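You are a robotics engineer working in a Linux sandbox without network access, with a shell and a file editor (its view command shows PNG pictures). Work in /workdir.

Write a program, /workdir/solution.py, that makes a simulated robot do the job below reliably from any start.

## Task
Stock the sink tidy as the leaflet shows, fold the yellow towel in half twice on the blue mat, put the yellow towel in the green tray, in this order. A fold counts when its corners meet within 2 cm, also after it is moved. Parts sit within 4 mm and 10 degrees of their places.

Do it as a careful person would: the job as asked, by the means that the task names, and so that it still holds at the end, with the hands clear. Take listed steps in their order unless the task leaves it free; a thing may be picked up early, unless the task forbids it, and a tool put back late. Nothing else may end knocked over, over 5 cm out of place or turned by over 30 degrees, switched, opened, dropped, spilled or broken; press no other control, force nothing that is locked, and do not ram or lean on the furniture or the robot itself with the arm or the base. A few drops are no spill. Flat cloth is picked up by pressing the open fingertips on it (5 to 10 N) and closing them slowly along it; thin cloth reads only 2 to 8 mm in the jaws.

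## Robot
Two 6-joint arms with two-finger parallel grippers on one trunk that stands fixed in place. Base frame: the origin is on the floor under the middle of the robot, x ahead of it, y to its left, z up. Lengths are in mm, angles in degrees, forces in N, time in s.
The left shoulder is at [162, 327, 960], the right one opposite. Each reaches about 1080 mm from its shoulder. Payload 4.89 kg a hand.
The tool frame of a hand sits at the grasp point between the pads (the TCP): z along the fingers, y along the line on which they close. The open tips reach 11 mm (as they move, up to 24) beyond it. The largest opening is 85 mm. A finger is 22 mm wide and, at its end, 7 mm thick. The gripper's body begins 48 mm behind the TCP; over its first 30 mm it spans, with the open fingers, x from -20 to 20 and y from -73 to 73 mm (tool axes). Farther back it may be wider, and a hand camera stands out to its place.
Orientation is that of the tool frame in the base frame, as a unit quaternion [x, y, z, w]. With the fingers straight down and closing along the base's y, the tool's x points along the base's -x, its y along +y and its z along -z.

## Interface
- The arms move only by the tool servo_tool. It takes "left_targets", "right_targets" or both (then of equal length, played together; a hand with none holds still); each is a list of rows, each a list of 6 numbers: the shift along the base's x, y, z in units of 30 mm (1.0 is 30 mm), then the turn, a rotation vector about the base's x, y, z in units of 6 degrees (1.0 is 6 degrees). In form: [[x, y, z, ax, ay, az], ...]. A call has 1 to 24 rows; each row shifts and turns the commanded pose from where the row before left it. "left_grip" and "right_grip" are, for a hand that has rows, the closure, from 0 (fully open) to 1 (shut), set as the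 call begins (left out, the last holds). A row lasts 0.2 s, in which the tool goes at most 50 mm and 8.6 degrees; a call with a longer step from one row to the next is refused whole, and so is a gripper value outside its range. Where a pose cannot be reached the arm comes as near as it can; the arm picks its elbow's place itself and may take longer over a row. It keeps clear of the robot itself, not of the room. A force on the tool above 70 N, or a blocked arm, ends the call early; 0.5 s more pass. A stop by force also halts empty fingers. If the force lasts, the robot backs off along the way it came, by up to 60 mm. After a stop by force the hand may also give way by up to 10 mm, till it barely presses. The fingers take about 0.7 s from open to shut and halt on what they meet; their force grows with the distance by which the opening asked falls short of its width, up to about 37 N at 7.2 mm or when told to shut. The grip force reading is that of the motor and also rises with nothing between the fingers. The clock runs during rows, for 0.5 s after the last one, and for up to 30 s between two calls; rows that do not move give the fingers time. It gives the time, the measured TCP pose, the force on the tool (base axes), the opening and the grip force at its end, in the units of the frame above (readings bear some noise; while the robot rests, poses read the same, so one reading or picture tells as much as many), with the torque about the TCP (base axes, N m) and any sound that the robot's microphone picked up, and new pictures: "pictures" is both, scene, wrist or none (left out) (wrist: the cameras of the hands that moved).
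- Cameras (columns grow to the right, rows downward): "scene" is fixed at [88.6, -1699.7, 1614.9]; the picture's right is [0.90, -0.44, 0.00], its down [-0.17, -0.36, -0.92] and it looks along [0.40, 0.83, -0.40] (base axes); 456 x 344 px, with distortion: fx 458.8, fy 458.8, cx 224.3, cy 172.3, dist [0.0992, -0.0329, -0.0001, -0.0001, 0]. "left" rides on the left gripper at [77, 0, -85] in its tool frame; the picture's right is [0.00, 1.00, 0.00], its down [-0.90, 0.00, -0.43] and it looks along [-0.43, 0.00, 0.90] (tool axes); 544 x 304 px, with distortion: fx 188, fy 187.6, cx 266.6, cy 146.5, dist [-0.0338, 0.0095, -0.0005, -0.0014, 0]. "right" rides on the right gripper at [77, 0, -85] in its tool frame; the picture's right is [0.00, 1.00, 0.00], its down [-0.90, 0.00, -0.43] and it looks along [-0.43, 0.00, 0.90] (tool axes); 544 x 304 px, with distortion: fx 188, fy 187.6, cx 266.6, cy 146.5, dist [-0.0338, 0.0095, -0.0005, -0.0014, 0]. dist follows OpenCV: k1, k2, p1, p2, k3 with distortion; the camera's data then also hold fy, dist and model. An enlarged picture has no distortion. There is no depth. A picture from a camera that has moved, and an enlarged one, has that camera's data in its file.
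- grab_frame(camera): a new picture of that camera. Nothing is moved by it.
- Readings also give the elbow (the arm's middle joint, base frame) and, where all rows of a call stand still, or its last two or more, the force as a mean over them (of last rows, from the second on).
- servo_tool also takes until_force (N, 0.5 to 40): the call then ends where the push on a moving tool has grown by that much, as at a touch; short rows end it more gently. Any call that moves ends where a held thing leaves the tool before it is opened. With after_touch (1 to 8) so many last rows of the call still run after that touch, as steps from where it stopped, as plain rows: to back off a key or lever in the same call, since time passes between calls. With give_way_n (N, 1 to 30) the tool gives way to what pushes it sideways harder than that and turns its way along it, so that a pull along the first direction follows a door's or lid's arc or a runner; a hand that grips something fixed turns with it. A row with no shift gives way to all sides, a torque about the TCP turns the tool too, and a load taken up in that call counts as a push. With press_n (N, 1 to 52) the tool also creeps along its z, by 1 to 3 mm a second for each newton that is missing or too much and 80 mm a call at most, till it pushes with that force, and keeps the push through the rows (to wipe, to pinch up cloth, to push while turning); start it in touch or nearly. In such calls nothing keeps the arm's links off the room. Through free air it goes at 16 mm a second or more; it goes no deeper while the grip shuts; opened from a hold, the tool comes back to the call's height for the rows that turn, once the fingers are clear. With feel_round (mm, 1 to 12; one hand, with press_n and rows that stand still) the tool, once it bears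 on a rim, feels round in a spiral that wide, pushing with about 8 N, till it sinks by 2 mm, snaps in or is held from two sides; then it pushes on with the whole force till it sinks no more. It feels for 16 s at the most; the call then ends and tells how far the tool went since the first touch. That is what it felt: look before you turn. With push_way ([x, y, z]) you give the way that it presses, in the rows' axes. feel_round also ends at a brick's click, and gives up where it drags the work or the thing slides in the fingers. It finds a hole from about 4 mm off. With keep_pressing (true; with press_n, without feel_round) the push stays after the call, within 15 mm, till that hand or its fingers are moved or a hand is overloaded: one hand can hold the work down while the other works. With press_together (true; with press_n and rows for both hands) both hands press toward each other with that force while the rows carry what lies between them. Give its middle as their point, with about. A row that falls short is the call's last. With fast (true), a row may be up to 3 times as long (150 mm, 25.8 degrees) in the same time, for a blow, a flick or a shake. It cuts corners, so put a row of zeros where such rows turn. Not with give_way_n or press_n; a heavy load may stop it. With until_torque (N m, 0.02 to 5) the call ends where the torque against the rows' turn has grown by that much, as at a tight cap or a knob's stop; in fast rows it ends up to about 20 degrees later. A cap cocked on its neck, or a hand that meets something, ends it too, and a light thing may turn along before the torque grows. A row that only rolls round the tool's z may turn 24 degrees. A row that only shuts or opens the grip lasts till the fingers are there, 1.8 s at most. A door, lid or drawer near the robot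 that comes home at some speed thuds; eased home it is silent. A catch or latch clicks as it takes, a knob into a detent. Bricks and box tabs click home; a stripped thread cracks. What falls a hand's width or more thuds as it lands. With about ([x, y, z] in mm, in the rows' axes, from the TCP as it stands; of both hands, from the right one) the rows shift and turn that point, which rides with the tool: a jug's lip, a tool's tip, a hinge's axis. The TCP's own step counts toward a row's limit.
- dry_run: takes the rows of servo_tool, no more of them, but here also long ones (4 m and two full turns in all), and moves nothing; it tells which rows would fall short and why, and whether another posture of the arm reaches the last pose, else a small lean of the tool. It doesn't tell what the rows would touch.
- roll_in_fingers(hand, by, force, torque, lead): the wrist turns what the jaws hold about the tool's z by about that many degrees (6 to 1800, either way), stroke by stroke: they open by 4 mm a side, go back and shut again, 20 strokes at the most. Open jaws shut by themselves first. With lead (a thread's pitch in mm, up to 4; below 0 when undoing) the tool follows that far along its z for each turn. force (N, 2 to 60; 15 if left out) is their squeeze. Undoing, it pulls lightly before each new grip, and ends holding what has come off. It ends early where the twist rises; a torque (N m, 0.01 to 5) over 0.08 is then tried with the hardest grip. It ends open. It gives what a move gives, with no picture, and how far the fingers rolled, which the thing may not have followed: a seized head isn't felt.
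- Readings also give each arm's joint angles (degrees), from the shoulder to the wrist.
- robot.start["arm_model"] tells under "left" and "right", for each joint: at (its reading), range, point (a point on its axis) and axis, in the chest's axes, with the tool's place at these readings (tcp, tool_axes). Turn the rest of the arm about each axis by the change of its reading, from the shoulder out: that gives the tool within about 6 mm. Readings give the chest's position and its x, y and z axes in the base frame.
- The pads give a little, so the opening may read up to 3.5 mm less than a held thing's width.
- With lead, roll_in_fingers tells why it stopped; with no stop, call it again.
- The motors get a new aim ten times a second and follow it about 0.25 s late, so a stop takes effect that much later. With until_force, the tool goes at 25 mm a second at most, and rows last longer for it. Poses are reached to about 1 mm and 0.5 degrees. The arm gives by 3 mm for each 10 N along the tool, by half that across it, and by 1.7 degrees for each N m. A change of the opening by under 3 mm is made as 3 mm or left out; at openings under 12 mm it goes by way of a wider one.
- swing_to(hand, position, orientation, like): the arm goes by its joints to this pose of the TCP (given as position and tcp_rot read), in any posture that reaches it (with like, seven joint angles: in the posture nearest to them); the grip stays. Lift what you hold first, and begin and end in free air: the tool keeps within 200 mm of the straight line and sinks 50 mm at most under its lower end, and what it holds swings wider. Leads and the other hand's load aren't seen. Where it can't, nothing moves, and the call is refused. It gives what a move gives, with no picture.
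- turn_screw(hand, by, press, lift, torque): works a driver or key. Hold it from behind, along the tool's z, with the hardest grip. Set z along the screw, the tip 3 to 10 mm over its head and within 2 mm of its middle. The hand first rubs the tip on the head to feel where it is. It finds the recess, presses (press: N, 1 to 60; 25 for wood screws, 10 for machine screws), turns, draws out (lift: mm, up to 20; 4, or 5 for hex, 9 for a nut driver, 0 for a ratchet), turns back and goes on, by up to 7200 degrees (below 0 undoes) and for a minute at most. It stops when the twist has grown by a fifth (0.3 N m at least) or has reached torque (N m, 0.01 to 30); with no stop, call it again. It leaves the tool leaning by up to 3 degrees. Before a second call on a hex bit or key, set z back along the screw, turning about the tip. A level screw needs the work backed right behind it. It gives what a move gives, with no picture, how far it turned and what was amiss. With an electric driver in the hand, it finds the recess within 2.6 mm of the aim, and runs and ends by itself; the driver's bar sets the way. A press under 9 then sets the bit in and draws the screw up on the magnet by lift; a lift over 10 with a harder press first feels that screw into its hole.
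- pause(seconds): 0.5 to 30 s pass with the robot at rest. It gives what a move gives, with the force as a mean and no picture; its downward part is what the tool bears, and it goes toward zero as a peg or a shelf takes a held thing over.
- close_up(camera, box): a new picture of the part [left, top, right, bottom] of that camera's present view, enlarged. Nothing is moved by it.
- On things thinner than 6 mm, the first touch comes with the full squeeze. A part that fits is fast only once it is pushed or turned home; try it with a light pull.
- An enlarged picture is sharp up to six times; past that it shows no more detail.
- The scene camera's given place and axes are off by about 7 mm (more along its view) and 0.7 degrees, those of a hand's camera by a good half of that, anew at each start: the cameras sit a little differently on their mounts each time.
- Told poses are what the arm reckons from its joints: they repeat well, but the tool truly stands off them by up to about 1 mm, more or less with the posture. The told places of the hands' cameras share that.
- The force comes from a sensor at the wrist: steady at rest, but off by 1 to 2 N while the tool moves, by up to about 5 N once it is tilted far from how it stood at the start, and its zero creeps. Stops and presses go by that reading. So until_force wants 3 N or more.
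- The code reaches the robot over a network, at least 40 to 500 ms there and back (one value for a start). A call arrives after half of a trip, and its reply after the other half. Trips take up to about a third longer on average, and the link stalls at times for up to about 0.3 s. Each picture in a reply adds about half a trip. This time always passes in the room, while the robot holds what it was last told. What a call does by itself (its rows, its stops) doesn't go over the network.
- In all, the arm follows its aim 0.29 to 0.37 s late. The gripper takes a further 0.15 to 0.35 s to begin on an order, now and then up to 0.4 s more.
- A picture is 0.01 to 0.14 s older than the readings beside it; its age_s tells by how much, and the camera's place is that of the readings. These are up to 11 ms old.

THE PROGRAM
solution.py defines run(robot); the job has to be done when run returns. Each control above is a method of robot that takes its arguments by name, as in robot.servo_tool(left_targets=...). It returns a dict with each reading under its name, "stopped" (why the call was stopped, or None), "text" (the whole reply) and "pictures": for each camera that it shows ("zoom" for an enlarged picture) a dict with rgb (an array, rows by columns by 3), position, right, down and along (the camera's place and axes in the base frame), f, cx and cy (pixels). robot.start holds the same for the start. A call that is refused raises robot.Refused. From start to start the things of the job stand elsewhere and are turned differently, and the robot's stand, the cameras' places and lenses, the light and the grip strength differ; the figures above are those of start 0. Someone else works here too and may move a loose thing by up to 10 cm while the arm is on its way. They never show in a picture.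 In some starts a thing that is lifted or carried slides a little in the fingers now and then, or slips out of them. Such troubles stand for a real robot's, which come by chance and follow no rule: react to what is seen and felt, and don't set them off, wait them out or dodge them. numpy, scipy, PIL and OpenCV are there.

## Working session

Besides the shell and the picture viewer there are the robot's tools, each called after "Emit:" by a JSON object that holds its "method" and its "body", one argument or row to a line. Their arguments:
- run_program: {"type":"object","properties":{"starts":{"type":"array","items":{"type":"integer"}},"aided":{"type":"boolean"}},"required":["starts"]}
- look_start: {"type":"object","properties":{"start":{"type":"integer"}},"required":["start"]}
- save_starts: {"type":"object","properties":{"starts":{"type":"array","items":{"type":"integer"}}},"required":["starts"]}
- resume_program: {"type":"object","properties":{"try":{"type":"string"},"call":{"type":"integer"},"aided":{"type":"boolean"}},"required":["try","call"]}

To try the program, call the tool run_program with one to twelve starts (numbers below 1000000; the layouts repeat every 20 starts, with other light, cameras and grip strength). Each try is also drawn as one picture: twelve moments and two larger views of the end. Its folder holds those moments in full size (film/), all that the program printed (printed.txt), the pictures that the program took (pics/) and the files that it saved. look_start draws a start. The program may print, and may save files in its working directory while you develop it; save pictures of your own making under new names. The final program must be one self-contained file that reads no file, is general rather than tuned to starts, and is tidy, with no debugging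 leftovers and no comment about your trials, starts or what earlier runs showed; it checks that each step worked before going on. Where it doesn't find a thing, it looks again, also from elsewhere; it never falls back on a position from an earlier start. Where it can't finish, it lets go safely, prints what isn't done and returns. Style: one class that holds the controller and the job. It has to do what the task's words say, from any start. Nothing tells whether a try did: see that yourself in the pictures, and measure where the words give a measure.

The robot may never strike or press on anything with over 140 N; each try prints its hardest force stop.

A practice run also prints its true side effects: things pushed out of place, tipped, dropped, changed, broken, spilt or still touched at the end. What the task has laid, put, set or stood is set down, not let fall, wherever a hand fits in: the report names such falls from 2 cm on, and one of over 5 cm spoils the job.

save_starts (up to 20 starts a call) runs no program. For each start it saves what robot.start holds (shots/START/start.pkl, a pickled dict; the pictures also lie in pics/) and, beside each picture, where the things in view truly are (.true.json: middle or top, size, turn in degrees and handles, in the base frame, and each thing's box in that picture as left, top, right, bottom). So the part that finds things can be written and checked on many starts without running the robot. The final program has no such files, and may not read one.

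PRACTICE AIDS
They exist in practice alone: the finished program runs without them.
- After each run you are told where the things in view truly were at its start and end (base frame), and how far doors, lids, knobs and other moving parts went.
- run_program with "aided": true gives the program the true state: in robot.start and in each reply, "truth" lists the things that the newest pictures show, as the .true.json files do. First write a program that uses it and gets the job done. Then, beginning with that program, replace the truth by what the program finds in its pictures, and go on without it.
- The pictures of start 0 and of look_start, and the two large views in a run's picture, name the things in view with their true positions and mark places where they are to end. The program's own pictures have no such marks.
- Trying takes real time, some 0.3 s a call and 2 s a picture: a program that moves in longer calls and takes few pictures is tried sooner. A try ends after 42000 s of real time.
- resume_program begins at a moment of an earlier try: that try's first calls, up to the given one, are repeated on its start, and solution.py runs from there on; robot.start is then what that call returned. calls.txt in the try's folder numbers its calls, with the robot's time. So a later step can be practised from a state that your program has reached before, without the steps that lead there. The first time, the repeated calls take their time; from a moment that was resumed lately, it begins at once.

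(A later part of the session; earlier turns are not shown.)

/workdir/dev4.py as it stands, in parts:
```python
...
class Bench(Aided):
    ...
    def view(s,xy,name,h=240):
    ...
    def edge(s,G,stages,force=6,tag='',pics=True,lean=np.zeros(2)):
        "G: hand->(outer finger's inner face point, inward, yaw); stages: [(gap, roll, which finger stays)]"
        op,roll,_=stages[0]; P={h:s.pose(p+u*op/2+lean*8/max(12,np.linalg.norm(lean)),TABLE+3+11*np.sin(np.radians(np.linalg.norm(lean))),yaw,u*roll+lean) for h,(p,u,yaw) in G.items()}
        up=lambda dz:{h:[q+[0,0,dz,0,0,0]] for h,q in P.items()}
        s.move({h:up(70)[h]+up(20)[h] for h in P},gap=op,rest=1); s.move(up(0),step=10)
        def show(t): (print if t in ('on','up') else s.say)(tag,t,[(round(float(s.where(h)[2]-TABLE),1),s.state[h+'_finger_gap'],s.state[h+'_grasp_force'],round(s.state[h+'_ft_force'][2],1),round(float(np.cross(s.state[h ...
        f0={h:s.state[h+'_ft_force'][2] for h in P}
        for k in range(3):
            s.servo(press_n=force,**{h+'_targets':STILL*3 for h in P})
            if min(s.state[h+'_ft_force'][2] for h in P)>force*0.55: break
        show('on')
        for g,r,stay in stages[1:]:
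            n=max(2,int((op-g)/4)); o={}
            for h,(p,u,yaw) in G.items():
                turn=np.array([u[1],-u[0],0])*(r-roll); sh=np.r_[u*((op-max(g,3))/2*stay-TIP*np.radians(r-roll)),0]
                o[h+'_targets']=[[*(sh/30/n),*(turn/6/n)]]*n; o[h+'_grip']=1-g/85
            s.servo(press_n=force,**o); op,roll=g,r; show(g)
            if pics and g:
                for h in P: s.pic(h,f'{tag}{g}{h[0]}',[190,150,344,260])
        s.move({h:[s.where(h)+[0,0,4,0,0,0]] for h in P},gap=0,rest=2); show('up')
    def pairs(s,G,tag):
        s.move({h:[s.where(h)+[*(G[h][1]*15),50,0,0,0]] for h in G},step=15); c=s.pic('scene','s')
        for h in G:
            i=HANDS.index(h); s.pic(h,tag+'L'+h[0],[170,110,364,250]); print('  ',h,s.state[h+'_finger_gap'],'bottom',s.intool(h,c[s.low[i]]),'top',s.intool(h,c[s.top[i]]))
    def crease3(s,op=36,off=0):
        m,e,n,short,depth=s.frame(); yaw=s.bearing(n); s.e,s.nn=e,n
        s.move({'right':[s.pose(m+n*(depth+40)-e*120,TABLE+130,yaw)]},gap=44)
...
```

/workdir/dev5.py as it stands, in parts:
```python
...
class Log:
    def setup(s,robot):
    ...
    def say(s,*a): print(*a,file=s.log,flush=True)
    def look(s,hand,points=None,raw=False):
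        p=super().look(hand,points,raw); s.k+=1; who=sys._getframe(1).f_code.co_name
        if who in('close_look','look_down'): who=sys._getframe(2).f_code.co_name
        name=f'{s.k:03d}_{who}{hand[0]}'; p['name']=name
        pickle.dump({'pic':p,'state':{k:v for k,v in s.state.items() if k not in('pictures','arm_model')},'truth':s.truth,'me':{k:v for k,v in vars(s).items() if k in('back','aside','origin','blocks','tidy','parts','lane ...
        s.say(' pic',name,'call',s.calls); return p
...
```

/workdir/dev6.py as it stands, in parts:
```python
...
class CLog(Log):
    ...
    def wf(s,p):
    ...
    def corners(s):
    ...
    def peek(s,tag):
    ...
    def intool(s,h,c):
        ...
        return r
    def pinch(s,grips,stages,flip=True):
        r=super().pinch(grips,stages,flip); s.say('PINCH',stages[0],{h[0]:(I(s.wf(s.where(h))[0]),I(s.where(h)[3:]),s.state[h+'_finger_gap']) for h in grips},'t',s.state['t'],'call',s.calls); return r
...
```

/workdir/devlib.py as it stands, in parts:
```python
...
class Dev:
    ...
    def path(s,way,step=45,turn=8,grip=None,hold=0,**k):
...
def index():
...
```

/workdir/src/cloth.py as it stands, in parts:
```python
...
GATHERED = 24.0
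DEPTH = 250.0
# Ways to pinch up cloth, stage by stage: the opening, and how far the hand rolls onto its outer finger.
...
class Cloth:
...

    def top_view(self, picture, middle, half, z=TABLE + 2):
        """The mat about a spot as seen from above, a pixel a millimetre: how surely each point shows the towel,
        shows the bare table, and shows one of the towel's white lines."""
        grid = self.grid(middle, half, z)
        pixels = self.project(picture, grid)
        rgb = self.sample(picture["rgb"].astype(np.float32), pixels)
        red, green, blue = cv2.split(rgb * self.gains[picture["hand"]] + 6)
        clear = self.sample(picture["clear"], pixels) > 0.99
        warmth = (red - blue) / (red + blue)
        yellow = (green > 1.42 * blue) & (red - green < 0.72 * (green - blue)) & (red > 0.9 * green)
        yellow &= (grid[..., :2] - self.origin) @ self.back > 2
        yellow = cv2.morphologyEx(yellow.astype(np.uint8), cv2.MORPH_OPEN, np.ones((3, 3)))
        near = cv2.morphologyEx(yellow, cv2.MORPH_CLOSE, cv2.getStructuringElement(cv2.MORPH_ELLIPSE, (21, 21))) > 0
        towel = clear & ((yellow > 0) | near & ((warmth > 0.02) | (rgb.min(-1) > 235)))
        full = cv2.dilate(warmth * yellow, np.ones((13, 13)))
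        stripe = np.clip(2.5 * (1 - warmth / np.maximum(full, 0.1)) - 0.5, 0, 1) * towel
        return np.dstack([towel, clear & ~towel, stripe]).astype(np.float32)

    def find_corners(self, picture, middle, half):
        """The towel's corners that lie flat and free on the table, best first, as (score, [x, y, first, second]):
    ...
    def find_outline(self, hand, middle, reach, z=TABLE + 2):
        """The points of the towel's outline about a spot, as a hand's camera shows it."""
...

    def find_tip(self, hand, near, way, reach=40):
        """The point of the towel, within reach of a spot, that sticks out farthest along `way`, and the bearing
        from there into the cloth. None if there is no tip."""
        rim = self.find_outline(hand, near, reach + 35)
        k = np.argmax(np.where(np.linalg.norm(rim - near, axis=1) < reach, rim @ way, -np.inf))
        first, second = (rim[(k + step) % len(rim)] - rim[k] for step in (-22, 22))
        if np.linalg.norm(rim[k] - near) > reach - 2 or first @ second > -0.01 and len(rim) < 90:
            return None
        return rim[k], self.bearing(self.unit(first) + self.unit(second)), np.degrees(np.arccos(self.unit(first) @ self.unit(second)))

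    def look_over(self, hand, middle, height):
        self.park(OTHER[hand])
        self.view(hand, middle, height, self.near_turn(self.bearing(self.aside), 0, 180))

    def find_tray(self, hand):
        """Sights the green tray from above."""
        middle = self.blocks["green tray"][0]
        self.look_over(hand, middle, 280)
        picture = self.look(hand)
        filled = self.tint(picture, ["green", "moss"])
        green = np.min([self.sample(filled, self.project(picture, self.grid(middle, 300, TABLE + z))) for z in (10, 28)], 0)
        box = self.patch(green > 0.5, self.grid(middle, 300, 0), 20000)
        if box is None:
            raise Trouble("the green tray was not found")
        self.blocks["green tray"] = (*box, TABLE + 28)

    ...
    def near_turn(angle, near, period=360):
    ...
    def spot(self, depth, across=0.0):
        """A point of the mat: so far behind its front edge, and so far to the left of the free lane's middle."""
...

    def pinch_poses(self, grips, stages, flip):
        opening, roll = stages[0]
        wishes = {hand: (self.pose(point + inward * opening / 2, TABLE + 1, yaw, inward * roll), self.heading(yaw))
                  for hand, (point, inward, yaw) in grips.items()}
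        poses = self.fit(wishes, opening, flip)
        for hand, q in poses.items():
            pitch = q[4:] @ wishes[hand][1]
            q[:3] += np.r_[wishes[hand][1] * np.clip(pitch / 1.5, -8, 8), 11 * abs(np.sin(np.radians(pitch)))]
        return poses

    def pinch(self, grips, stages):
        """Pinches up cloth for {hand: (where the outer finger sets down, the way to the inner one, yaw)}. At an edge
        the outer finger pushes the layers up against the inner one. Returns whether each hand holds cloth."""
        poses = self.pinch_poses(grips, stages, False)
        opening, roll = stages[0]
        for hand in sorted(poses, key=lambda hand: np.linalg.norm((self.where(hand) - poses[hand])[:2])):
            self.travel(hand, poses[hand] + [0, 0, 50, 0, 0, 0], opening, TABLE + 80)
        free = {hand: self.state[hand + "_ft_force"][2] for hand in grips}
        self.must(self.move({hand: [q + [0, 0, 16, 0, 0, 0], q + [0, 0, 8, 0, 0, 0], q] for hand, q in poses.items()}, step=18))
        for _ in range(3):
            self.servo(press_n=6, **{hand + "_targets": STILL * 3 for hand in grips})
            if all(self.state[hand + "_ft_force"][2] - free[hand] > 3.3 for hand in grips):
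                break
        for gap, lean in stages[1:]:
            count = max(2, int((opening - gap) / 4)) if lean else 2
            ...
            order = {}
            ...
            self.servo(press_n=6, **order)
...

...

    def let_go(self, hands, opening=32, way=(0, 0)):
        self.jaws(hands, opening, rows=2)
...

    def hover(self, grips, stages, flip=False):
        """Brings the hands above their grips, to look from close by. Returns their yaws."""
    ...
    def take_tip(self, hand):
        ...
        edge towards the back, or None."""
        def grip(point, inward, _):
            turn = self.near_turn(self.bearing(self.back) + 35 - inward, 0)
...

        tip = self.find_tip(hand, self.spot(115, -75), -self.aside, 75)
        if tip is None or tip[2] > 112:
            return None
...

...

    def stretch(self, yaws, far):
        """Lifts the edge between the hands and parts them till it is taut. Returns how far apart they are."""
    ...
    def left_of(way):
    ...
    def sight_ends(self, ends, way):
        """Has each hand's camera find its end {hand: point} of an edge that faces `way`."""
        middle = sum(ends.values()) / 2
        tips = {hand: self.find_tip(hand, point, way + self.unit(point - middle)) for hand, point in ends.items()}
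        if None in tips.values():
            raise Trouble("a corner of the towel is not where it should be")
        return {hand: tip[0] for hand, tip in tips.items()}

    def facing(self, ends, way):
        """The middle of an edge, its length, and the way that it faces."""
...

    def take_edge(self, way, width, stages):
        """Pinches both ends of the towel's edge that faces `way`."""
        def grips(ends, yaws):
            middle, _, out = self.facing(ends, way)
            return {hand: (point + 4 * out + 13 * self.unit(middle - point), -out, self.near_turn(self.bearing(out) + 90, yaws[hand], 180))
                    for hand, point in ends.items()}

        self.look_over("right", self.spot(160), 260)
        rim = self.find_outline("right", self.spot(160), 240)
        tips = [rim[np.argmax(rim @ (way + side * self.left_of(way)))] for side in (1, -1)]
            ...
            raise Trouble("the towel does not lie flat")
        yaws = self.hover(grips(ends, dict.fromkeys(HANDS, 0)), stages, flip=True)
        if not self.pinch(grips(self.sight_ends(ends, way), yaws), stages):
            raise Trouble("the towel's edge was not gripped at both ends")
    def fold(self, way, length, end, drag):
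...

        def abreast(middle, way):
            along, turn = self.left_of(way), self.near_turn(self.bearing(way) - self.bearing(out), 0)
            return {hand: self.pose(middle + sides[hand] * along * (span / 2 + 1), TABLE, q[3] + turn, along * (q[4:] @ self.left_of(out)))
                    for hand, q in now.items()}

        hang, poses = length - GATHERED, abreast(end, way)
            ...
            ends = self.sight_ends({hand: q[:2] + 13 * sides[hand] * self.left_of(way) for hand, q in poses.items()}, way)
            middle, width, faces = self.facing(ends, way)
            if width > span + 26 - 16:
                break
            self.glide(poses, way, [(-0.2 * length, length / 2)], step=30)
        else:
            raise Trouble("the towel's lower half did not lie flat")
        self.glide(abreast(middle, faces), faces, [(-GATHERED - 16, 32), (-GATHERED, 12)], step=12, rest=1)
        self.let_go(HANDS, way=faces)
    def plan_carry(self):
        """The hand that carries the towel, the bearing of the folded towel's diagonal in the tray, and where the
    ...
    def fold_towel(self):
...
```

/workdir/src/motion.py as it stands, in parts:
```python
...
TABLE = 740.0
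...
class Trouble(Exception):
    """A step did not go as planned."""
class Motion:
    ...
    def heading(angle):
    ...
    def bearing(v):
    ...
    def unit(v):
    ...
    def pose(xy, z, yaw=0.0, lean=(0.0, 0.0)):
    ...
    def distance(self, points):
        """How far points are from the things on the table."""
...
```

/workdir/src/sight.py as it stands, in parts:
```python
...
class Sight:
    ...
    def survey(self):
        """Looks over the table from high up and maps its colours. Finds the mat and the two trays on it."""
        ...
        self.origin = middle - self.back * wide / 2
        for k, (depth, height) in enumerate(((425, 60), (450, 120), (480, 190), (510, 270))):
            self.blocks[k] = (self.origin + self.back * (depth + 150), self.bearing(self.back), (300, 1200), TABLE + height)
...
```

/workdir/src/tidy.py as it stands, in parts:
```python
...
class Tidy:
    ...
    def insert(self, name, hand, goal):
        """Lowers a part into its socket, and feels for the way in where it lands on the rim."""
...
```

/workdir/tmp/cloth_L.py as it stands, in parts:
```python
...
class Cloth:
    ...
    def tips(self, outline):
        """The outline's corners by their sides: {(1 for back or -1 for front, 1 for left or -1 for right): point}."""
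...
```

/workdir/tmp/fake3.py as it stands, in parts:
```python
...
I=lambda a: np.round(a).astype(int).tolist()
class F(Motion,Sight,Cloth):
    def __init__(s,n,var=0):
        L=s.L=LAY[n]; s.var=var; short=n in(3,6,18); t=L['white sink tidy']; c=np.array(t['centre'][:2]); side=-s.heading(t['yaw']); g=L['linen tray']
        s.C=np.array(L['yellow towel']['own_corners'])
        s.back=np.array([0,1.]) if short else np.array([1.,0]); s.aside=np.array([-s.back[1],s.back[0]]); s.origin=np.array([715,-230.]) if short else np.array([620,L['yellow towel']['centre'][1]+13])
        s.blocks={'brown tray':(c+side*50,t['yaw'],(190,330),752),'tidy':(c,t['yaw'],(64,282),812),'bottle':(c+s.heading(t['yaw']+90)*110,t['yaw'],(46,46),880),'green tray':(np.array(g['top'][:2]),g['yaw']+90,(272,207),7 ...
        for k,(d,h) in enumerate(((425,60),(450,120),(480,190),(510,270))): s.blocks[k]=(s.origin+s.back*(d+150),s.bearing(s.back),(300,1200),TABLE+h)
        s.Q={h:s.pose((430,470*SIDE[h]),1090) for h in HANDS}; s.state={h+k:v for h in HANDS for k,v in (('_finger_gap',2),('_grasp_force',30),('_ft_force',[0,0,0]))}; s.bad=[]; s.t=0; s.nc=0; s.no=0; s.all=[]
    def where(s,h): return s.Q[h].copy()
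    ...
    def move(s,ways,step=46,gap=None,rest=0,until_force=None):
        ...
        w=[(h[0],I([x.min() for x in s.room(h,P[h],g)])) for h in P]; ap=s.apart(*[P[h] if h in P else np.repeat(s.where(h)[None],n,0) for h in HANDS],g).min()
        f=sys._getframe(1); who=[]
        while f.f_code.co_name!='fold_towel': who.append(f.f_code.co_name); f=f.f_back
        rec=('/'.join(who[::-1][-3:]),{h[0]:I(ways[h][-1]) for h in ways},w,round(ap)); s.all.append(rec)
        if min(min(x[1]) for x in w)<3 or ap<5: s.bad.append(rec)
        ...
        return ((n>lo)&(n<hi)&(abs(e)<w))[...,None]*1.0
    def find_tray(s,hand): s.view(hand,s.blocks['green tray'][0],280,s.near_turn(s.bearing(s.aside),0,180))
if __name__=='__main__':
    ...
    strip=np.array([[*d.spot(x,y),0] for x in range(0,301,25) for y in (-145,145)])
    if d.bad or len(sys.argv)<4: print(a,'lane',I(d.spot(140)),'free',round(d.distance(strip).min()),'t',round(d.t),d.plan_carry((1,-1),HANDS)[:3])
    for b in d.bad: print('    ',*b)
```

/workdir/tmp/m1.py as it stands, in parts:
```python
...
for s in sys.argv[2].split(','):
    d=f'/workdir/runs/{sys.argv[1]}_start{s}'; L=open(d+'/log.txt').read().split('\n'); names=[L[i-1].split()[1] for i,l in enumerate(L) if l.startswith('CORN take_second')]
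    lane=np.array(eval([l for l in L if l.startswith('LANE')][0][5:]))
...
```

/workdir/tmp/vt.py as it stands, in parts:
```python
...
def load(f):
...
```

```bash
cd /workdir; python3 - <<'E'
t=open('src/cloth.py').read()
t=t.replace('''        first, second = (rim[(k + step) % len(rim)] - rim[k] for step in (-22, 22))
        if np.linalg.norm(rim[k] - near) > reach - 2 or first @ second > -0.01 and len(rim) < 90:
            return None
        return rim[k], self.bearing(self.unit(first) + self.unit(second)), np.degrees(np.arccos(self.unit(first) @ self.unit(second)))
''','''        if np.linalg.norm(rim[k] - near) > reach - 2 or len(rim) < 90:
            return None
        first, second = (self.unit(rim[(k + step) % len(rim)] - rim[k] + 1e-6) for step in (-22, 22))
        return rim[k], self.bearing(first + second), np.degrees(np.arccos(np.clip(first @ second, -1, 1)))
''').replace('''and the bearing
        from there into the cloth. None if there is no tip.''','''the bearing
        from there into the cloth, and the angle between its edges. None if there is no tip.''')
open('src/cloth.py','w').write(t)
f=open('tmp/fake3.py').read()
a=f.index('    def top_view'); b=f.index('    def find_tray')
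f=f[:a]+'''    def find_outline(s,hand,m,reach,z=0):
        s.no+=1; lo,hi,r,l=[(0,DEPTH+24,-145,145),(25,222,-145,145),(25,222,-65,82),(0,1,0,1)][s.no-1]
        return np.array([s.spot(a,b) for a in (lo,hi) for b in (r,l)])
    def find_tip(s,hand,near,way,reach=40):
        d,a,f=[(110,-80,60),(160,-90,95),(70,-50,20),(150,-55,130)][s.var]
        return (s.spot(d,a),s.bearing(s.back)+f,85) if reach in(75,25) else (near,0,90)
'''+f[b:].replace("d.plan_carry((1,-1),HANDS)[:3]","d.plan_carry()[:2]").replace("*.55]","*.6]")
f=f.replace("def find_tray(s,hand): s.view(hand,s.blocks['green tray'][0],280,s.near_turn(s.bearing(s.aside),0,180))","def find_tray(s,hand): s.look_over(hand,s.blocks['green tray'][0],280)")
open('tmp/fake3.py','w').write(f)
E
cd tmp; time python3 fake3.py $(seq 0 19) 2>&1 | cut -c1-190 | head -70
```

```text
0 lane [760, -125] free 32 t 193 ('right', -194.5)
     take_edge/pinch {'l': [663, -248, 747, 0, 8, 14], 'r': [824, -248, 747, 0, -8, 14]} [('l', [48, -1]), ('r', [42, 117])] 30
     fold/glide/follow {'l': [662, -248, 800, 0, 8, 0], 'r': [825, -248, 800, 0, -12, -1]} [('l', [50, -1]), ('r', [38, 78])] 30
1 lane [760, -114] free 33 t 193 ('right', -201.5)
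     take_edge/pinch {'l': [661, -238, 746, 0, 4, 14], 'r': [821, -238, 747, 0, -12, 14]} [('l', [48, -3]), ('r', [48, 99])] 31
     fold/glide/follow {'l': [660, -238, 800, 0, 4, 0], 'r': [822, -238, 800, 0, -16, -1]} [('l', [50, -3]), ('r', [45, 58])] 31
2 lane [760, -109] free 34 t 191 ('right', -222.5)
     take_edge/pinch {'l': [661, -232, 746, 0, 4, 14], 'r': [821, -232, 747, 0, -12, 14]} [('l', [29, 1]), ('r', [37, 98])] 31
     fold/glide/follow {'l': [660, -232, 800, 0, 4, 0], 'r': [822, -232, 800, 0, -16, -1]} [('l', [27, 1]), ('r', [33, 57])] 31
3 lane [665, -90] free 33 t 186 ('right', -92.5)
     take_edge/hover/travel {'l': [533, 30, 821, -180, 0, -2]} [('l', [-1, 63])] 47
     take_edge/pinch {'l': [533, 22, 745, -180, 0, -8], 'r': [797, 22, 745, 0, 0, -8]} [('l', [1, 58]), ('r', [51, 46])] 56
     fold/glide/follow {'l': [532, 22, 800, -180, 0, 0], 'r': [798, 22, 800, 0, 0, 0]} [('l', [1, 58]), ('r', [54, 46])] 56
     look_over/park/travel {'l': [430, 470, 1090, 0, 0, 0]} [('l', [2, 77])] 58
4 lane [760, -170] free 31 t 193 ('right', -216.5)
     take_edge/pinch/travel {'l': [869, -37, 793, 90, -3, -8]} [('l', [31, -1])] 76
     take_edge/pinch {'l': [869, -37, 743, 90, -3, -8], 'r': [880, -302, 741, -90, -2, 0]} [('l', [17, -1]), ('r', [54, 81])] 75
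     take_edge/pinch {'l': [861, -37, 747, 90, -8, -8], 'r': [872, -302, 745, -90, -8, 0]} [('l', [14, -13]), ('r', [51, 67])] 75
     fold/glide/follow {'l': [861, -36, 800, 90, 4, -10], 'r': [872, -303, 800, -90, 0, 0]} [('l', [15, -13]), ('r', [54, 67])] 75
     take_edge/pinch {'l': [666, -294, 749, 0, 20, 14], 'r': [829, -294, 745, 0, 0, 14]} [('l', [46, -6]), ('r', [47, 156])] 46
     fold/glide/follow {'l': [665, -294, 800, 0, 20, 0], 'r': [830, -294, 800, 0, 0, 0]} [('l', [48, -6]), ('r', [49, 140])] 46
5 lane [760, -209] free 31 t 193 ('right', -240.5)
     take_edge/pinch/travel {'l': [876, -82, 795, 90, -3, -20]} [('l', [31, -1])] 96
     take_edge/pinch {'l': [876, -82, 745, 90, -3, -20], 'r': [880, -341, 741, -90, -2, 0]} [('l', [16, -1]), ('r', [54, 85])] 98
     take_edge/pinch {'l': [868, -82, 749, 90, -8, -20], 'r': [872, -341, 745, -90, -8, 0]} [('l', [11, -13]), ('r', [51, 71])] 98
     fold/glide/follow {'l': [868, -81, 800, 90, 4, -22], 'r': [872, -342, 800, -90, 0, 0]} [('l', [12, -13]), ('r', [54, 71])] 98
     take_edge/pinch {'l': [666, -332, 752, 0, 40, 14], 'r': [829, -332, 745, 0, 0, 14]} [('l', [20, 0]), ('r', [39, 158])] 97
     fold/glide/follow {'l': [665, -332, 800, 0, 40, 0], 'r': [830, -332, 800, 0, 0, 0]} [('l', [24, 1]), ('r', [35, 145])] 97
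6 lane [670, -90] free 33 t 178 ('right', -129.5)
     take_edge/pinch {'l': [538, 22, 745, 0, 0, -8], 'r': [802, 22, 745, 0, 0, -8]} [('l', [1, 331]), ('r', [51, 42])] 75
     fold/glide/follow {'l': [537, 22, 800, 0, 0, 0], 'r': [803, 22, 800, 0, 0, 0]} [('l', [1, 299]), ('r', [51, 42])] 74
7 lane [760, -119] free 31 t 193 ('right', -195.5)
     take_edge/pinch {'l': [872, 8, 747, 90, -8, -8], 'r': [872, -251, 745, -90, -8, 0]} [('l', [13, -4]), ('r', [51, 58])] 68
     fold/glide/follow {'l': [872, 9, 800, 90, 0, -8], 'r': [872, -252, 800, -90, 0, 0]} [('l', [14, -4]), ('r', [54, 58])] 68
     lay/glide/follow {'r': [1018, -461, 760, 75, 16, -1]} [('r', [1, 30])] 460
     put_in_tray/let_go {'r': [1033, -465, 850, 75, 20, -1]} [('r', [-1, 31])] 464
8 lane [760, -124] free 33 t 194 ('right', -193.5)
     take_edge/pinch {'l': [872, 3, 747, 90, -8, -8], 'r': [872, -256, 745, -90, -8, 0]} [('l', [13, -6]), ('r', [51, 59])] 68
     fold/glide/follow {'l': [872, 4, 800, 90, 0, -8], 'r': [872, -257, 800, -90, 0, 0]} [('l', [14, -6]), ('r', [54, 59])] 68
     take_edge/pinch {'l': [663, -248, 747, 0, 8, 14], 'r': [824, -248, 747, 0, -8, 14]} [('l', [48, 0]), ('r', [48, 117])] 30
     fold/glide/follow {'l': [662, -248, 800, 0, 8, 0], 'r': [825, -248, 800, 0, -12, -1]} [('l', [50, 0]), ('r', [50, 77])] 30
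10 lane [760, -164] free 32 t 193 ('right', -221.5)
     take_edge/pinch {'l': [872, -40, 749, 90, -8, -20], 'r': [872, -296, 745, -90, -8, 0]} [('l', [11, 0]), ('r', [51, 66])] 95
     fold/glide/follow {'l': [872, -39, 800, 90, 0, -20], 'r': [872, -297, 800, -90, 0, 0]} [('l', [14, 0]), ('r', [54, 66])] 95
     take_edge/pinch {'l': [666, -288, 749, 0, 20, 14], 'r': [829, -288, 745, 0, 0, 14]} [('l', [46, -1]), ('r', [47, 155])] 46
     fold/glide/follow {'l': [665, -288, 800, 0, 20, 0], 'r': [830, -288, 800, 0, 0, 0]} [('l', [48, -1]), ('r', [49, 139])] 46
11 lane [760, -120] free 17 t 191 ('right', -231.5)
     take_edge/pinch {'l': [872, 4, 747, 90, -8, -12], 'r': [872, -252, 745, -90, -8, 0]} [('l', [23, 2]), ('r', [51, 58])] 75
     fold/glide/follow {'l': [872, 5, 800, 90, 0, -12], 'r': [872, -253, 800, -90, 0, 0]} [('l', [23, 2]), ('r', [54, 58])] 75
13 lane [760, -105] free 26 t 191 ('right', -237.5)
     take_edge/pinch {'l': [872, 24, 746, 90, -8, -4], 'r': [872, -237, 745, -90, -8, 0]} [('l', [15, -5]), ('r', [51, 55])] 62
     fold/glide/follow {'l': [872, 25, 800, 90, 0, -4], 'r': [872, -238, 800, -90, 0, 0]} [('l', [15, -5]), ('r', [54, 55])] 62
15 lane [760, -4] free 7 t 190 ('right', -240.5)
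     take_edge/pinch {'l': [658, -135, 741, 0, 0, 6], 'r': [821, -135, 744, 0, -16, 6]} [('l', [52, 87]), ('r', [-4, 42])] 37
     fold/glide/follow {'l': [657, -128, 800, 0, 0, 0], 'r': [822, -128, 800, 0, -16, 0]} [('l', [49, 69]), ('r', [1, 29])] 35
16 lane [760, -229] free 34 t 196 ('right', -213.5)
     take_edge/pinch {'l': [872, -105, 751, 90, -8, -32], 'r': [872, -361, 745, -90, -8, 0]} [('l', [7, -4]), ('r', [49, 73])] 125
     fold/glide/follow {'l': [872, -104, 800, 90, 0, -32], 'r': [872, -362, 800, -90, 0, 0]} [('l', [9, -4]), ('r', [49, 73])] 125
     take_edge/pinch {'l': [664, -358, 747, -180, 36, 6], 'r': [829, -360, 741, 0, 0, 6]} [('l', [44, 2]), ('r', [26, 152])] 46
     take_edge/pinch {'l': [664, -350, 751, -180, 36, 14], 'r': [829, -352, 745, 0, 0, 14]} [('l', [40, -20]), ('r', [28, 158])] 45
     fold/glide/follow {'l': [663, -350, 800, -180, 36, -1], 'r': [830, -353, 800, 0, 0, 0]} [('l', [42, -20]), ('r', [25, 146])] 45
18 lane [660, -90] free 31 t 182 ('left', 48.5)
     take_edge/pinch {'l': [528, 22, 745, 0, 0, -8], 'r': [792, 22, 745, 0, 0, -8]} [('l', [1, 339]), ('r', [51, 50])] 76
     fold/glide/follow {'l': [527, 22, 800, 0, 0, 0], 'r': [793, 22, 800, 0, 0, 0]} [('l', [1, 307]), ('r', [54, 50])] 74
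     take_edge/hover/travel {'l': [791, -21, 821, -90, -6, 0]} [('l', [1, 24])] 83
     lay/glide/follow {'l': [951, -83, 760, 139, 31, -18]} [('l', [-12, 6])] 397
     put_in_tray/let_go {'l': [941, -94, 850, 139, 31, -18]} [('l', [-3, 41])] 390
real	0m27.323s
user	0m26.765s
sys	0m0.340s
```

```bash
cd /workdir; python3 - <<'E'
t=open('src/cloth.py').read()
a=t.index("    def pinch_poses"); b=t.index("    def pinch(self")
t=t[:a]+'''    def pinch_poses(self, grips, stages, flip):
        """The poses at which pinches begin, pitched as far as it takes to keep their last stage in reach."""
        opening, rolls = stages[0][0], stages[-1][1] - stages[0][1]
        wishes = {hand: (self.pose(point + inward * opening / 2, TABLE + 1, yaw, inward * stages[-1][1]), self.heading(yaw))
                  for hand, (point, inward, yaw) in grips.items()}
        poses = self.fit(wishes, opening, flip)
        for hand, q in poses.items():
            pitch = q[4:] @ wishes[hand][1]
            q += np.r_[wishes[hand][1] * np.clip(pitch / 1.5, -8, 8), 11 * abs(np.sin(np.radians(pitch))), 0, -rolls * grips[hand][1]]
        return poses

'''+t[b:]
t=t.replace('''    def take_edge(self, way, width, stages):
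        """Pinches both ends of the towel's edge that faces `way`."""
        def grips(ends, yaws):
            middle, _, out = self.facing(ends, way)
            return {hand: (point + 4 * out + 13 * self.unit(middle - point), -out, self.near_turn(self.bearing(out) + 90, yaws[hand], 180))
                    for hand, point in ends.items()}
''','''    def take_edge(self, way, width, stages):
        """Pinches both ends of the towel's edge that faces `way`: square to the edge, or aslant at a crease."""
        def grip(hand, ends, near):
            middle, _, out = self.facing(ends, way)
            along = self.unit(middle - ends[hand])
            crease = along @ self.back > 0.7
            inward = self.unit(crease * along - out)
            return ends[hand] - 4 * inward + 13 * (1 - crease) * along, inward, self.near_turn(self.bearing(inward) + 90, near, 180)
''').replace('''        yaws = self.hover(grips(ends, dict.fromkeys(HANDS, 0)), stages, flip=True)
        if not self.pinch(grips(self.sight_ends(ends, way), yaws), stages):''','''        yaws = self.hover({hand: grip(hand, ends, 0) for hand in HANDS}, stages, flip=True)
        ends = self.sight_ends(ends, way)
        if not self.pinch({hand: grip(hand, ends, yaws[hand]) for hand in HANDS}, stages):''')
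t=t.replace('''        def abreast(middle, way):
            along, turn = self.left_of(way), self.near_turn(self.bearing(way) - self.bearing(out), 0)
            return {hand: self.pose(middle + sides[hand] * along * (span / 2 + 1), TABLE, q[3] + turn, along * (q[4:] @ self.left_of(out)))
                    for hand, q in now.items()}
''','''        def abreast(middle, way):
            turn = self.near_turn(self.bearing(way) - self.bearing(out), 0)
            return {hand: self.pose(middle + sides[hand] * self.left_of(way) * (span / 2 + 1), TABLE, q[3] + turn,
                                    self.heading(q[3] + turn) * (q[4:] @ self.heading(q[3]))) for hand, q in now.items()}
''')
open('src/cloth.py','w').write(t)
f=open('tmp/fake3.py').read()
f=f.replace("rec=('/'.join(who[::-1][-3:]),{h[0]:I(ways[h][-1]) for h in ways},w,round(ap))","""why=[]
        for h in P:
            B,R,_=s.arm(h,P[h],g); keep=s.blocks
            for k in keep:
                s.blocks={k:keep[k]}; d=(s.distance(B[:,:-10])-R[:-10]).min(0)
                if d.min()<3: why.append((h[0],k,int(d.argmin())))
            s.blocks=keep
        rec=('/'.join(who[::-1][-3:]),{h[0]:I(ways[h][-1]) for h in ways},[x[1] for x in w],round(ap),why)""")
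f=f.replace("'tidy':(c,t['yaw'],(64,282),812)","'tidy':(c,t['yaw'],(64,282),790),'brush':(c+s.heading(t['yaw']+90)*46,t['yaw'],(47,47),812)")
open('tmp/fake3.py','w').write(f)
E
cd tmp; time python3 fake3.py $(seq 0 19) 2>&1 | sed 's/, /,/g' | cut -c1-190 | head -50
```

```text
3 lane [665,-90] free 33 t 184 ('right',-92.5)
     take_edge/hover/travel {'l': [533,30,821,-180,0,-2]} [[-1,63]] 47 [('l',3,0)]
     take_edge/pinch {'l': [533,22,745,-180,0,-8],'r': [797,22,745,0,0,-8]} [[1,58],[51,46]] 56 [('l',3,19)]
     fold/glide/follow {'l': [532,22,800,-180,0,0],'r': [798,22,800,0,0,0]} [[1,58],[54,46]] 56 [('l',3,19)]
     look_over/park/travel {'l': [430,470,1090,0,0,0]} [[2,77]] 58 [('l',3,0)]
5 lane [760,-209] free 31 t 193 ('right',-240.5)
     take_edge/pinch {'l': [880,-85,747,90,-3,-36],'r': [880,-341,741,-90,-2,0]} [[-3,24],[54,85]] 135 [('l','brush',8),('l','bottle',10)]
     take_edge/pinch {'l': [872,-85,751,90,-8,-36],'r': [872,-341,745,-90,-8,0]} [[-10,11],[51,71]] 135 [('l','brush',8),('l','bottle',10)]
     fold/glide/follow {'l': [872,-84,800,90,3,-38],'r': [872,-342,800,-90,0,0]} [[-8,11],[54,71]] 135 [('l','brush',8),('l','bottle',10)]
6 lane [670,-90] free 33 t 176 ('right',-129.5)
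     take_edge/pinch {'l': [538,22,745,0,0,-8],'r': [802,22,745,0,0,-8]} [[1,331],[51,42]] 75 [('l',3,19)]
     fold/glide/follow {'l': [537,22,800,0,0,0],'r': [803,22,800,0,0,0]} [[1,299],[51,42]] 74 [('l',3,19)]
7 lane [760,-119] free 31 t 193 ('right',-195.5)
     lay/glide/follow {'r': [1018,-461,760,75,16,-1]} [[1,30]] 460 [('r',0,4)]
     put_in_tray/let_go {'r': [1033,-465,850,75,20,-1]} [[-1,31]] 464 [('r',0,4)]
15 lane [760,-4] free 7 t 190 ('right',-240.5)
     take_edge/pinch {'l': [655,-139,741,-45,4,4],'r': [824,-135,743,0,-8,6]} [[52,106],[-4,78]] 22 [('r','green tray',4)]
     fold/glide/follow {'l': [659,-134,800,-45,0,0],'r': [825,-127,800,0,-15,-3]} [[49,104],[1,24]] 38 [('r','green tray',4)]
18 lane [660,-90] free 31 t 181 ('left',48.5)
     take_edge/pinch {'l': [528,22,745,0,0,-8],'r': [792,22,745,0,0,-8]} [[1,339],[51,50]] 76 [('l',3,19)]
     fold/glide/follow {'l': [527,22,800,0,0,0],'r': [793,22,800,0,0,0]} [[1,307],[54,50]] 74 [('l',3,19)]
     take_edge/hover/travel {'l': [791,-24,822,-90,-6,-4]} [[1,33]] 108 [('l',3,0)]
     lay/glide/follow {'l': [951,-83,760,139,31,-18]} [[-12,6]] 397 [('l',3,19)]
     put_in_tray/let_go {'l': [941,-94,850,139,31,-18]} [[-3,41]] 390 [('l',3,28)]
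real	0m30.342s
user	0m30.070s
sys	0m0.267s
```

```bash
cd /workdir; python3 - <<'E'
import pickle,numpy as np
L=pickle.load(open('tmp/layouts.pkl','rb'))
print([(n,[round(v['centre'][1]+230) if n in(3,6,18) else round(v['centre'][0]-620) for k,v in L[n].items() if 'leaflet' in k]) for n in range(20)])
print([v for k,v in L[0].items() if 'leaflet' in k][0])
E
sed -i 's/((425, 60), (450, 120), (480, 190), (510, 270))/((425, 60), (455, 120), (490, 190), (535, 270))/' src/sight.py; sed -i 's/((425,60),(450,120),(480,190),(510,270))/((425,60),(455,120),(490,190),(535,270))/' tmp/fake3.py; sed -i 's/^DEPTH = 250.0/DEPTH = 232.0/' src/cloth.py
cd tmp; python3 fake3.py 3 5 6 16 18 4 10 3:1 3:3 16:1 16:3 16:2 0:1 0:3 2>&1 | sed 's/, /,/g' | cut -c1-190 | head -30
```

```text
[(0, []), (1, []), (2, []), (3, [565]), (4, []), (5, []), (6, [559, 598]), (7, []), (8, []), (9, []), (10, []), (11, []), (12, []), (13, []), (14, []), (15, []), (16, []), (17, []), (18, [587, 598]), (19, [])]
3 lane [665,-90] free 33 t 184 ('left',71.5)
     look_over/park/travel {'l': [430,470,1090,0,0,0]} [[-2,72]] 243 [('l',3,0)]
     take_edge/hover/travel {'l': [533,12,821,-180,0,-2]} [[2,67]] 56 [('l',3,0)]
     look_over/park/travel {'l': [430,470,1090,0,0,0]} [[1,77]] 58 [('l',3,0)]
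     put_in_tray/glide/follow {'l': [634,-118,1015,143,0,0]} [[51,-4]] 305 []
     lay/glide/follow {'l': [1059,133,1008,-18,42,-12]} [[76,-4]] 305 []
     lay/glide/follow {'l': [989,-77,760,-18,39,-21]} [[-17,20]] 404 [('l',2,26),('l',3,30)]
     put_in_tray/let_go {'l': [985,-91,850,-18,39,-21]} [[-17,27]] 398 [('l',2,26),('l',3,30)]
6 lane [670,-90] free 33 t 175 ('right',-129.5)
     look_over/park/travel {'l': [430,470,1090,0,0,0]} [[-2,68]] 243 [('l',3,0)]
     look_over/park/travel {'l': [430,470,1090,0,0,0]} [[-1,133]] 104 [('l',3,0)]
18 lane [660,-90] free 31 t 181 ('left',48.5)
     look_over/park/travel {'l': [430,470,1090,0,0,0]} [[-2,76]] 243 [('l',3,0)]
     take_edge/hover/travel {'l': [791,-24,822,-90,-6,-4]} [[2,41]] 108 [('l',3,0)]
     lay/glide/follow {'l': [951,-83,760,139,31,-18]} [[-9,6]] 397 [('l',3,19)]
3:1 lane [665,-90] free 33 t 185 ('left',71.5)
     look_over/park/travel {'l': [430,470,1090,0,0,0]} [[-2,72]] 243 [('l',3,0)]
     take_edge/hover/travel {'l': [533,12,821,-180,0,-2]} [[2,67]] 56 [('l',3,0)]
     look_over/park/travel {'l': [430,470,1090,0,0,0]} [[1,77]] 58 [('l',3,0)]
     put_in_tray/glide/follow {'l': [634,-118,1015,143,0,0]} [[51,-4]] 305 []
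     lay/glide/follow {'l': [1059,133,1008,-18,42,-12]} [[76,-4]] 305 []
     lay/glide/follow {'l': [989,-77,760,-18,39,-21]} [[-17,20]] 404 [('l',2,26),('l',3,30)]
     put_in_tray/let_go {'l': [985,-91,850,-18,39,-21]} [[-17,27]] 398 [('l',2,26),('l',3,30)]
3:3 lane [665,-90] free 33 t 187 ('left',71.5)
     look_over/park/travel {'l': [430,470,1090,0,0,0]} [[-2,72]] 243 [('l',3,0)]
     take_edge/hover/travel {'l': [533,12,821,-180,0,-2]} [[2,67]] 56 [('l',3,0)]
     look_over/park/travel {'l': [430,470,1090,0,0,0]} [[1,77]] 58 [('l',3,0)]
     put_in_tray/glide/follow {'l': [634,-118,1015,143,0,0]} [[51,-4]] 305 []
     lay/glide/follow {'l': [1059,133,1008,-18,42,-12]} [[76,-4]] 305 []
     lay/glide/follow {'l': [989,-77,760,-18,39,-21]} [[-17,20]] 404 [('l',2,26),('l',3,30)]Traceback (most recent call last):
  File "<stdin>", line 4, in <module>
IndexError: list index out of range
```

```bash
cd /workdir; sed -i 's/((425, 60), (455, 120), (490, 190), (535, 270))/((425, 60), (450, 120), (480, 190), (510, 270))/' src/sight.py; sed -i 's/((425,60),(455,120),(490,190),(535,270))/((425,60),(450,120),(480,190),(510,270))/' tmp/fake3.py
python3 - <<'E'
t=open('dev6.py').read()
a=t.index("    def pinch(s,"); b=t.index("    def stretch")
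t=t[:a]+'''    def pinch(s,grips,stages):
        r=super().pinch(grips,stages); s.say('PINCH',stages[0],{h[0]:(I(s.wf(s.where(h))[0]),I(s.where(h)[3:]),s.state[h+'_finger_gap']) for h in grips},'t',s.state['t'],'call',s.calls); return r
    def held(s,c,hands): return [(h[0],int(i),s.intool(h,c[i])) for h in hands for i in range(4) if np.linalg.norm(c[i]-s.where(h)[:3])<45]
    def glide(s,poses,way,path,**k):
        super().glide(poses,way,path,**k); who=sys._getframe(1).f_code.co_name
        if who=='fold' and (k.get('rest')==3 or path[-1][1]==12) or who=='lay' and (len(path)>1 or len(poses)==1):
            c=s.peek(who+('_hang' if path[-1][1]>100 else '_down')); s.say('HELD',c is not None and s.held(c,poses),'t',s.state['t'],'call',s.calls)
    def find_tip(s,hand,near,way,reach=40):
        r=super().find_tip(hand,near,way,reach); c=s.corners(); who=sys._getframe(1).f_code.co_name; who=sys._getframe(2).f_code.co_name if who=='sight_ends' else who
        p=near if r is None else r[0]
        s.say('TIP',who,hand[0],r is not None and (I(s.wf(p)[0]),round(s.near_turn(r[1]-s.bearing(s.back),0)),round(r[2])),c is not None and [(i,I(s.wf(c[i])[0]-[*s.wf(p)[0],0])) for i in range(4) if np.linalg.norm(c[i,:2]-p)<60 and c[i,2]<785]); return r
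'''+t[b:]
a=t.index("    def let_go"); b=t.index("    def find_tray")
t=t[:a]+'''    def find_outline(s,hand,middle,reach,z=TABLE+2):
        o=super().find_outline(hand,middle,reach,z); c=s.corners(); who=sys._getframe(1).f_code.co_name
        if c is not None and who!='find_tip':
            D=lambda i,j: round(np.linalg.norm(c[i]-c[j]))
            s.say('SHEET',who,I(s.wf(c)),s.op,'d12,d03',D(1,2),D(0,3),'spread',max(D(i,j) for i in range(4) for j in range(4)),'t',s.state['t'],'call',s.calls)
        return o
'''+t[b:]
open('dev6.py','w').write(t)
t=open('dev5.py').read()
t=t.replace("if who in('close_look','look_down'): who=sys._getframe(2).f_code.co_name","f=sys._getframe(1)\n        while who in('close_look','look_down','find_outline','find_tip','sight_ends'): f=f.f_back; who=f.f_code.co_name")
t=t.replace("'lane','gains')","'lane','gains','mounts')")
open('dev5.py','w').write(t)
E
cat > solution.py <<'E'
import sys; sys.path.insert(0,'/workdir')
from dev6 import *
class Job(CLog,Motion,Sight,Tidy,Cloth): pass
def run(robot):
    j=Job(); j.setup(robot)
    try:
        j.survey(); b=j.blocks['brown tray']; j.blocks['things']=(b[0],b[1],(300,150),812); j.fold_towel()
    except Exception: j.say(traceback.format_exc()); print(traceback.format_exc()[-200:])
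E
cd tmp; cat > m3.py <<'E'
# offline check of find_tip / mask on run 030 pictures
from vt import *
from cloth import *
class W(Motion,Sight,Cloth):
    def look_down(s,*a): return s.p
def ld(f):
    d=pickle.load(open(f,'rb')); v=W(); vars(v).update(d['me']); v.p=d['pic']; return v,np.array([t for t in d['truth'] if t['name']=='yellow towel'][0]['own_corners'])
for d in sorted(glob.glob('/workdir/runs/030_start*')):
    L=open(d+'/log.txt').read().split('\n'); lane=np.array(eval([l for l in L if l.startswith('LANE')][0][5:])); o=[]
    for i,l in enumerate(L):
        if l.startswith(('CORN take_second','SHEET fold_once','CORN take_first')):
            v,C=ld(f'{d}/{L[i-1].split()[1]}.pkl'); v.lane=(lane-v.origin)@v.aside
            if 'first' in l:
                sc,p=v.find_corners(v.p,v.spot(200),290)[0]; o.append(('A',round(float(sc),2),round(np.linalg.norm(C[1,:2]-p[:2]))))
            elif l[0]=='C':
                t=v.find_tip('left',v.spot(115,-75),-v.aside,75)
                o.append(t and (round(np.linalg.norm(C[2,:2]-t[0])),round(v.near_turn(t[1]-v.bearing(v.back),0)),round(t[2])))
            else:
                rim=v.find_outline('right',v.spot(160),240); o.append(['flat']+[np.round(rim[np.argmax(rim@(v.back+k*v.aside))]-C[i,:2]).astype(int).tolist() for i,k in ((0,1),(1,-1))])
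    print(d[-3:],str(o).replace(', ',','))
E
python3 m3.py
```

```text
160 [('A',1.72,4),(116,81,172),(161,54,87),['flat',[1,-6],[0,-1]]]
161 [('A',1.72,3),(3,64,92),['flat',[-1,3],[-2,3]]]
163 [('A',1.76,1),(4,98,94),(4,84,83),(2,106,77),(14,94,88),(7,75,67),(72,89,97),(7,69,102),(5,44,63),(63,100,102),(7,52,83)]
165 [('A',1.77,3),(4,121,102),(3,82,96)]
167 [('A',1.71,3),(13,66,117),(158,93,159),(129,79,132),(143,81,146),(145,84,162),(145,79,146),(90,51,85),['flat',[0,-4],[0,-6]]]
171 [('A',1.68,1),(25,92,175),None,None,(216,55,8),['flat',[-2,-2],[30,10]]]
174 [('A',1.74,1),(68,92,93),(105,67,162),['flat',[-3,-1],[6,-5]]]
178 [('A',1.69,2),(7,78,49),(7,86,78),(1,90,113),(1,91,87),(1,87,86),['flat',[0,-3],[1,-2]]]
```

```bash
cd /workdir; python3 - <<'E'
t=open('src/cloth.py').read()
a=t.index("    def find_tip"); b=t.index("    def look_over")
t=t[:a]+'''    def find_tip(self, hand, near, way, reach=40):
        """The tip of the towel, within reach of a spot, that points along `way` and sticks out farthest, and the
        bearing from it into the cloth. None if there is no such tip."""
        rim = self.find_outline(hand, near, reach + 35)
        first, second = (np.degrees(np.arctan2(*(np.roll(rim, step, 0) - rim).T[::-1])) for step in (22, -22))
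        angle = (second - first) % 360
        inward = first + angle / 2
        sharp = (angle < 122) & (angle == np.min([np.roll(angle, k) for k in range(-10, 11)], 0)) & (len(rim) > 90)
        sharp &= (np.linalg.norm(rim - near, axis=1) < reach) & (self.unit(way) @ self.heading(inward) < -0.5)
        if not sharp.any():
            return None
        k = np.argmax(np.where(sharp, rim @ way, -np.inf))
        close = np.roll(rim, 8 - k, 0)[:17]
        return close[np.argmin(close @ self.heading(inward[k]))], inward[k]

'''+t[b:]
t=t.replace("def grip(point, inward, _):","def grip(point, inward):").replace("if tip is None or tip[2] > 112:","if tip is None:")
t=t.replace("self.find_tip(hand, self.spot(115, -75), -self.aside, 75)","self.find_tip(hand, self.spot(112, -70), -self.aside - self.back / 5, 82)")
t=t.replace('''        if None in tips.values():
            raise Trouble("a corner of the towel is not where it should be")
        return {hand: tip[0] for hand, tip in tips.items()}
''','''        return None if None in tips.values() else {hand: tip[0] for hand, tip in tips.items()}
''').replace('''of an edge that faces `way`."""
        middle = sum(ends''','''of an edge that faces `way`. None if one is missing."""
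        middle = sum(ends''')
t=t.replace("        if not self.pinch({hand: grip(hand, ends, yaws[hand])","        if not ends or not self.pinch({hand: grip(hand, ends, yaws[hand])")
t=t.replace('''            middle, width, faces = self.facing(ends, way)
            if width > span + 26 - 16:
                break
''','''            if ends and self.facing(ends, way)[1] > span + 10:
                break
''').replace('''        self.glide(abreast(middle, faces), faces,''','''        middle, _, faces = self.facing(ends, way)
        self.glide(abreast(middle, faces), faces,''')
open('src/cloth.py','w').write(t)
t=open('dev6.py').read().replace(",round(r[2]))",")"); open('dev6.py','w').write(t)
t=open('tmp/m3.py').read().replace("v.spot(115,-75),-v.aside,75","v.spot(112,-70),-v.aside-v.back/5,82").replace(",round(t[2]))",")").replace("[np.round(rim[np.argmax(rim@(v.back+k*v.aside))]-C[i,:2]).astype(int).tolist() for i,k in ((0,1),(1,-1))]","[(lambda t: t and np.round(t[0]-C[i,:2]).astype(int).tolist())(v.find_tip('right',rim[np.argmax(rim@(v.back+k*v.aside))],v.back+k*v.aside)) for i,k in ((0,1),(1,-1))]"); open('tmp/m3.py','w').write(t)
t=open('tmp/fake3.py').read().replace("+f,85) if","+f) if").replace("(near,0,90)","(near,0)"); open('tmp/fake3.py','w').write(t)
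E
cd tmp; python3 m3.py;  python3 fake3.py 0 3| cut -c1-100
```

```text
160 [('A',1.72,4),(32,23),(161,52),['flat',[-1,-4],[0,-1]]]
161 [('A',1.72,3),(3,64),['flat',[-1,3],[-2,3]]]
163 [('A',1.76,1),(2,88),(4,74),(2,103),(4,53),(4,64),(71,87),(1,50),(3,41),(63,94),(2,46)]
165 [('A',1.77,3),(2,121),(2,76)]
167 [('A',1.71,3),(5,52),(142,36),None,None,None,None,(88,45),['flat',[0,-4],[1,-5]]]
171 [('A',1.68,1),(2,42),None,(1,47),(223,129),['flat',[-2,-2],[32,13]]]
174 [('A',1.74,1),(70,92),(1,42),['flat',[-3,-1],[5,-6]]]
178 [('A',1.69,2),(5,67),(2,72),(3,84),(2,88),(3,73),['flat',[3,0],[1,-2]]]
0 lane [760, -125] free 32 t 194 ('right', -194.5)
3 lane [665, -90] free 33 t 188 ('right', -92.5)
     look_over/park/travel {'l': [430, 470, 1090, 0, 0, 0]} [[-4, 64]] 243 [('l', 3, 0)]
     look_over/park/travel {'l': [430, 470, 1090, 0, 0, 0]} [[2, 77]] 58 [('l', 3, 0)]
```

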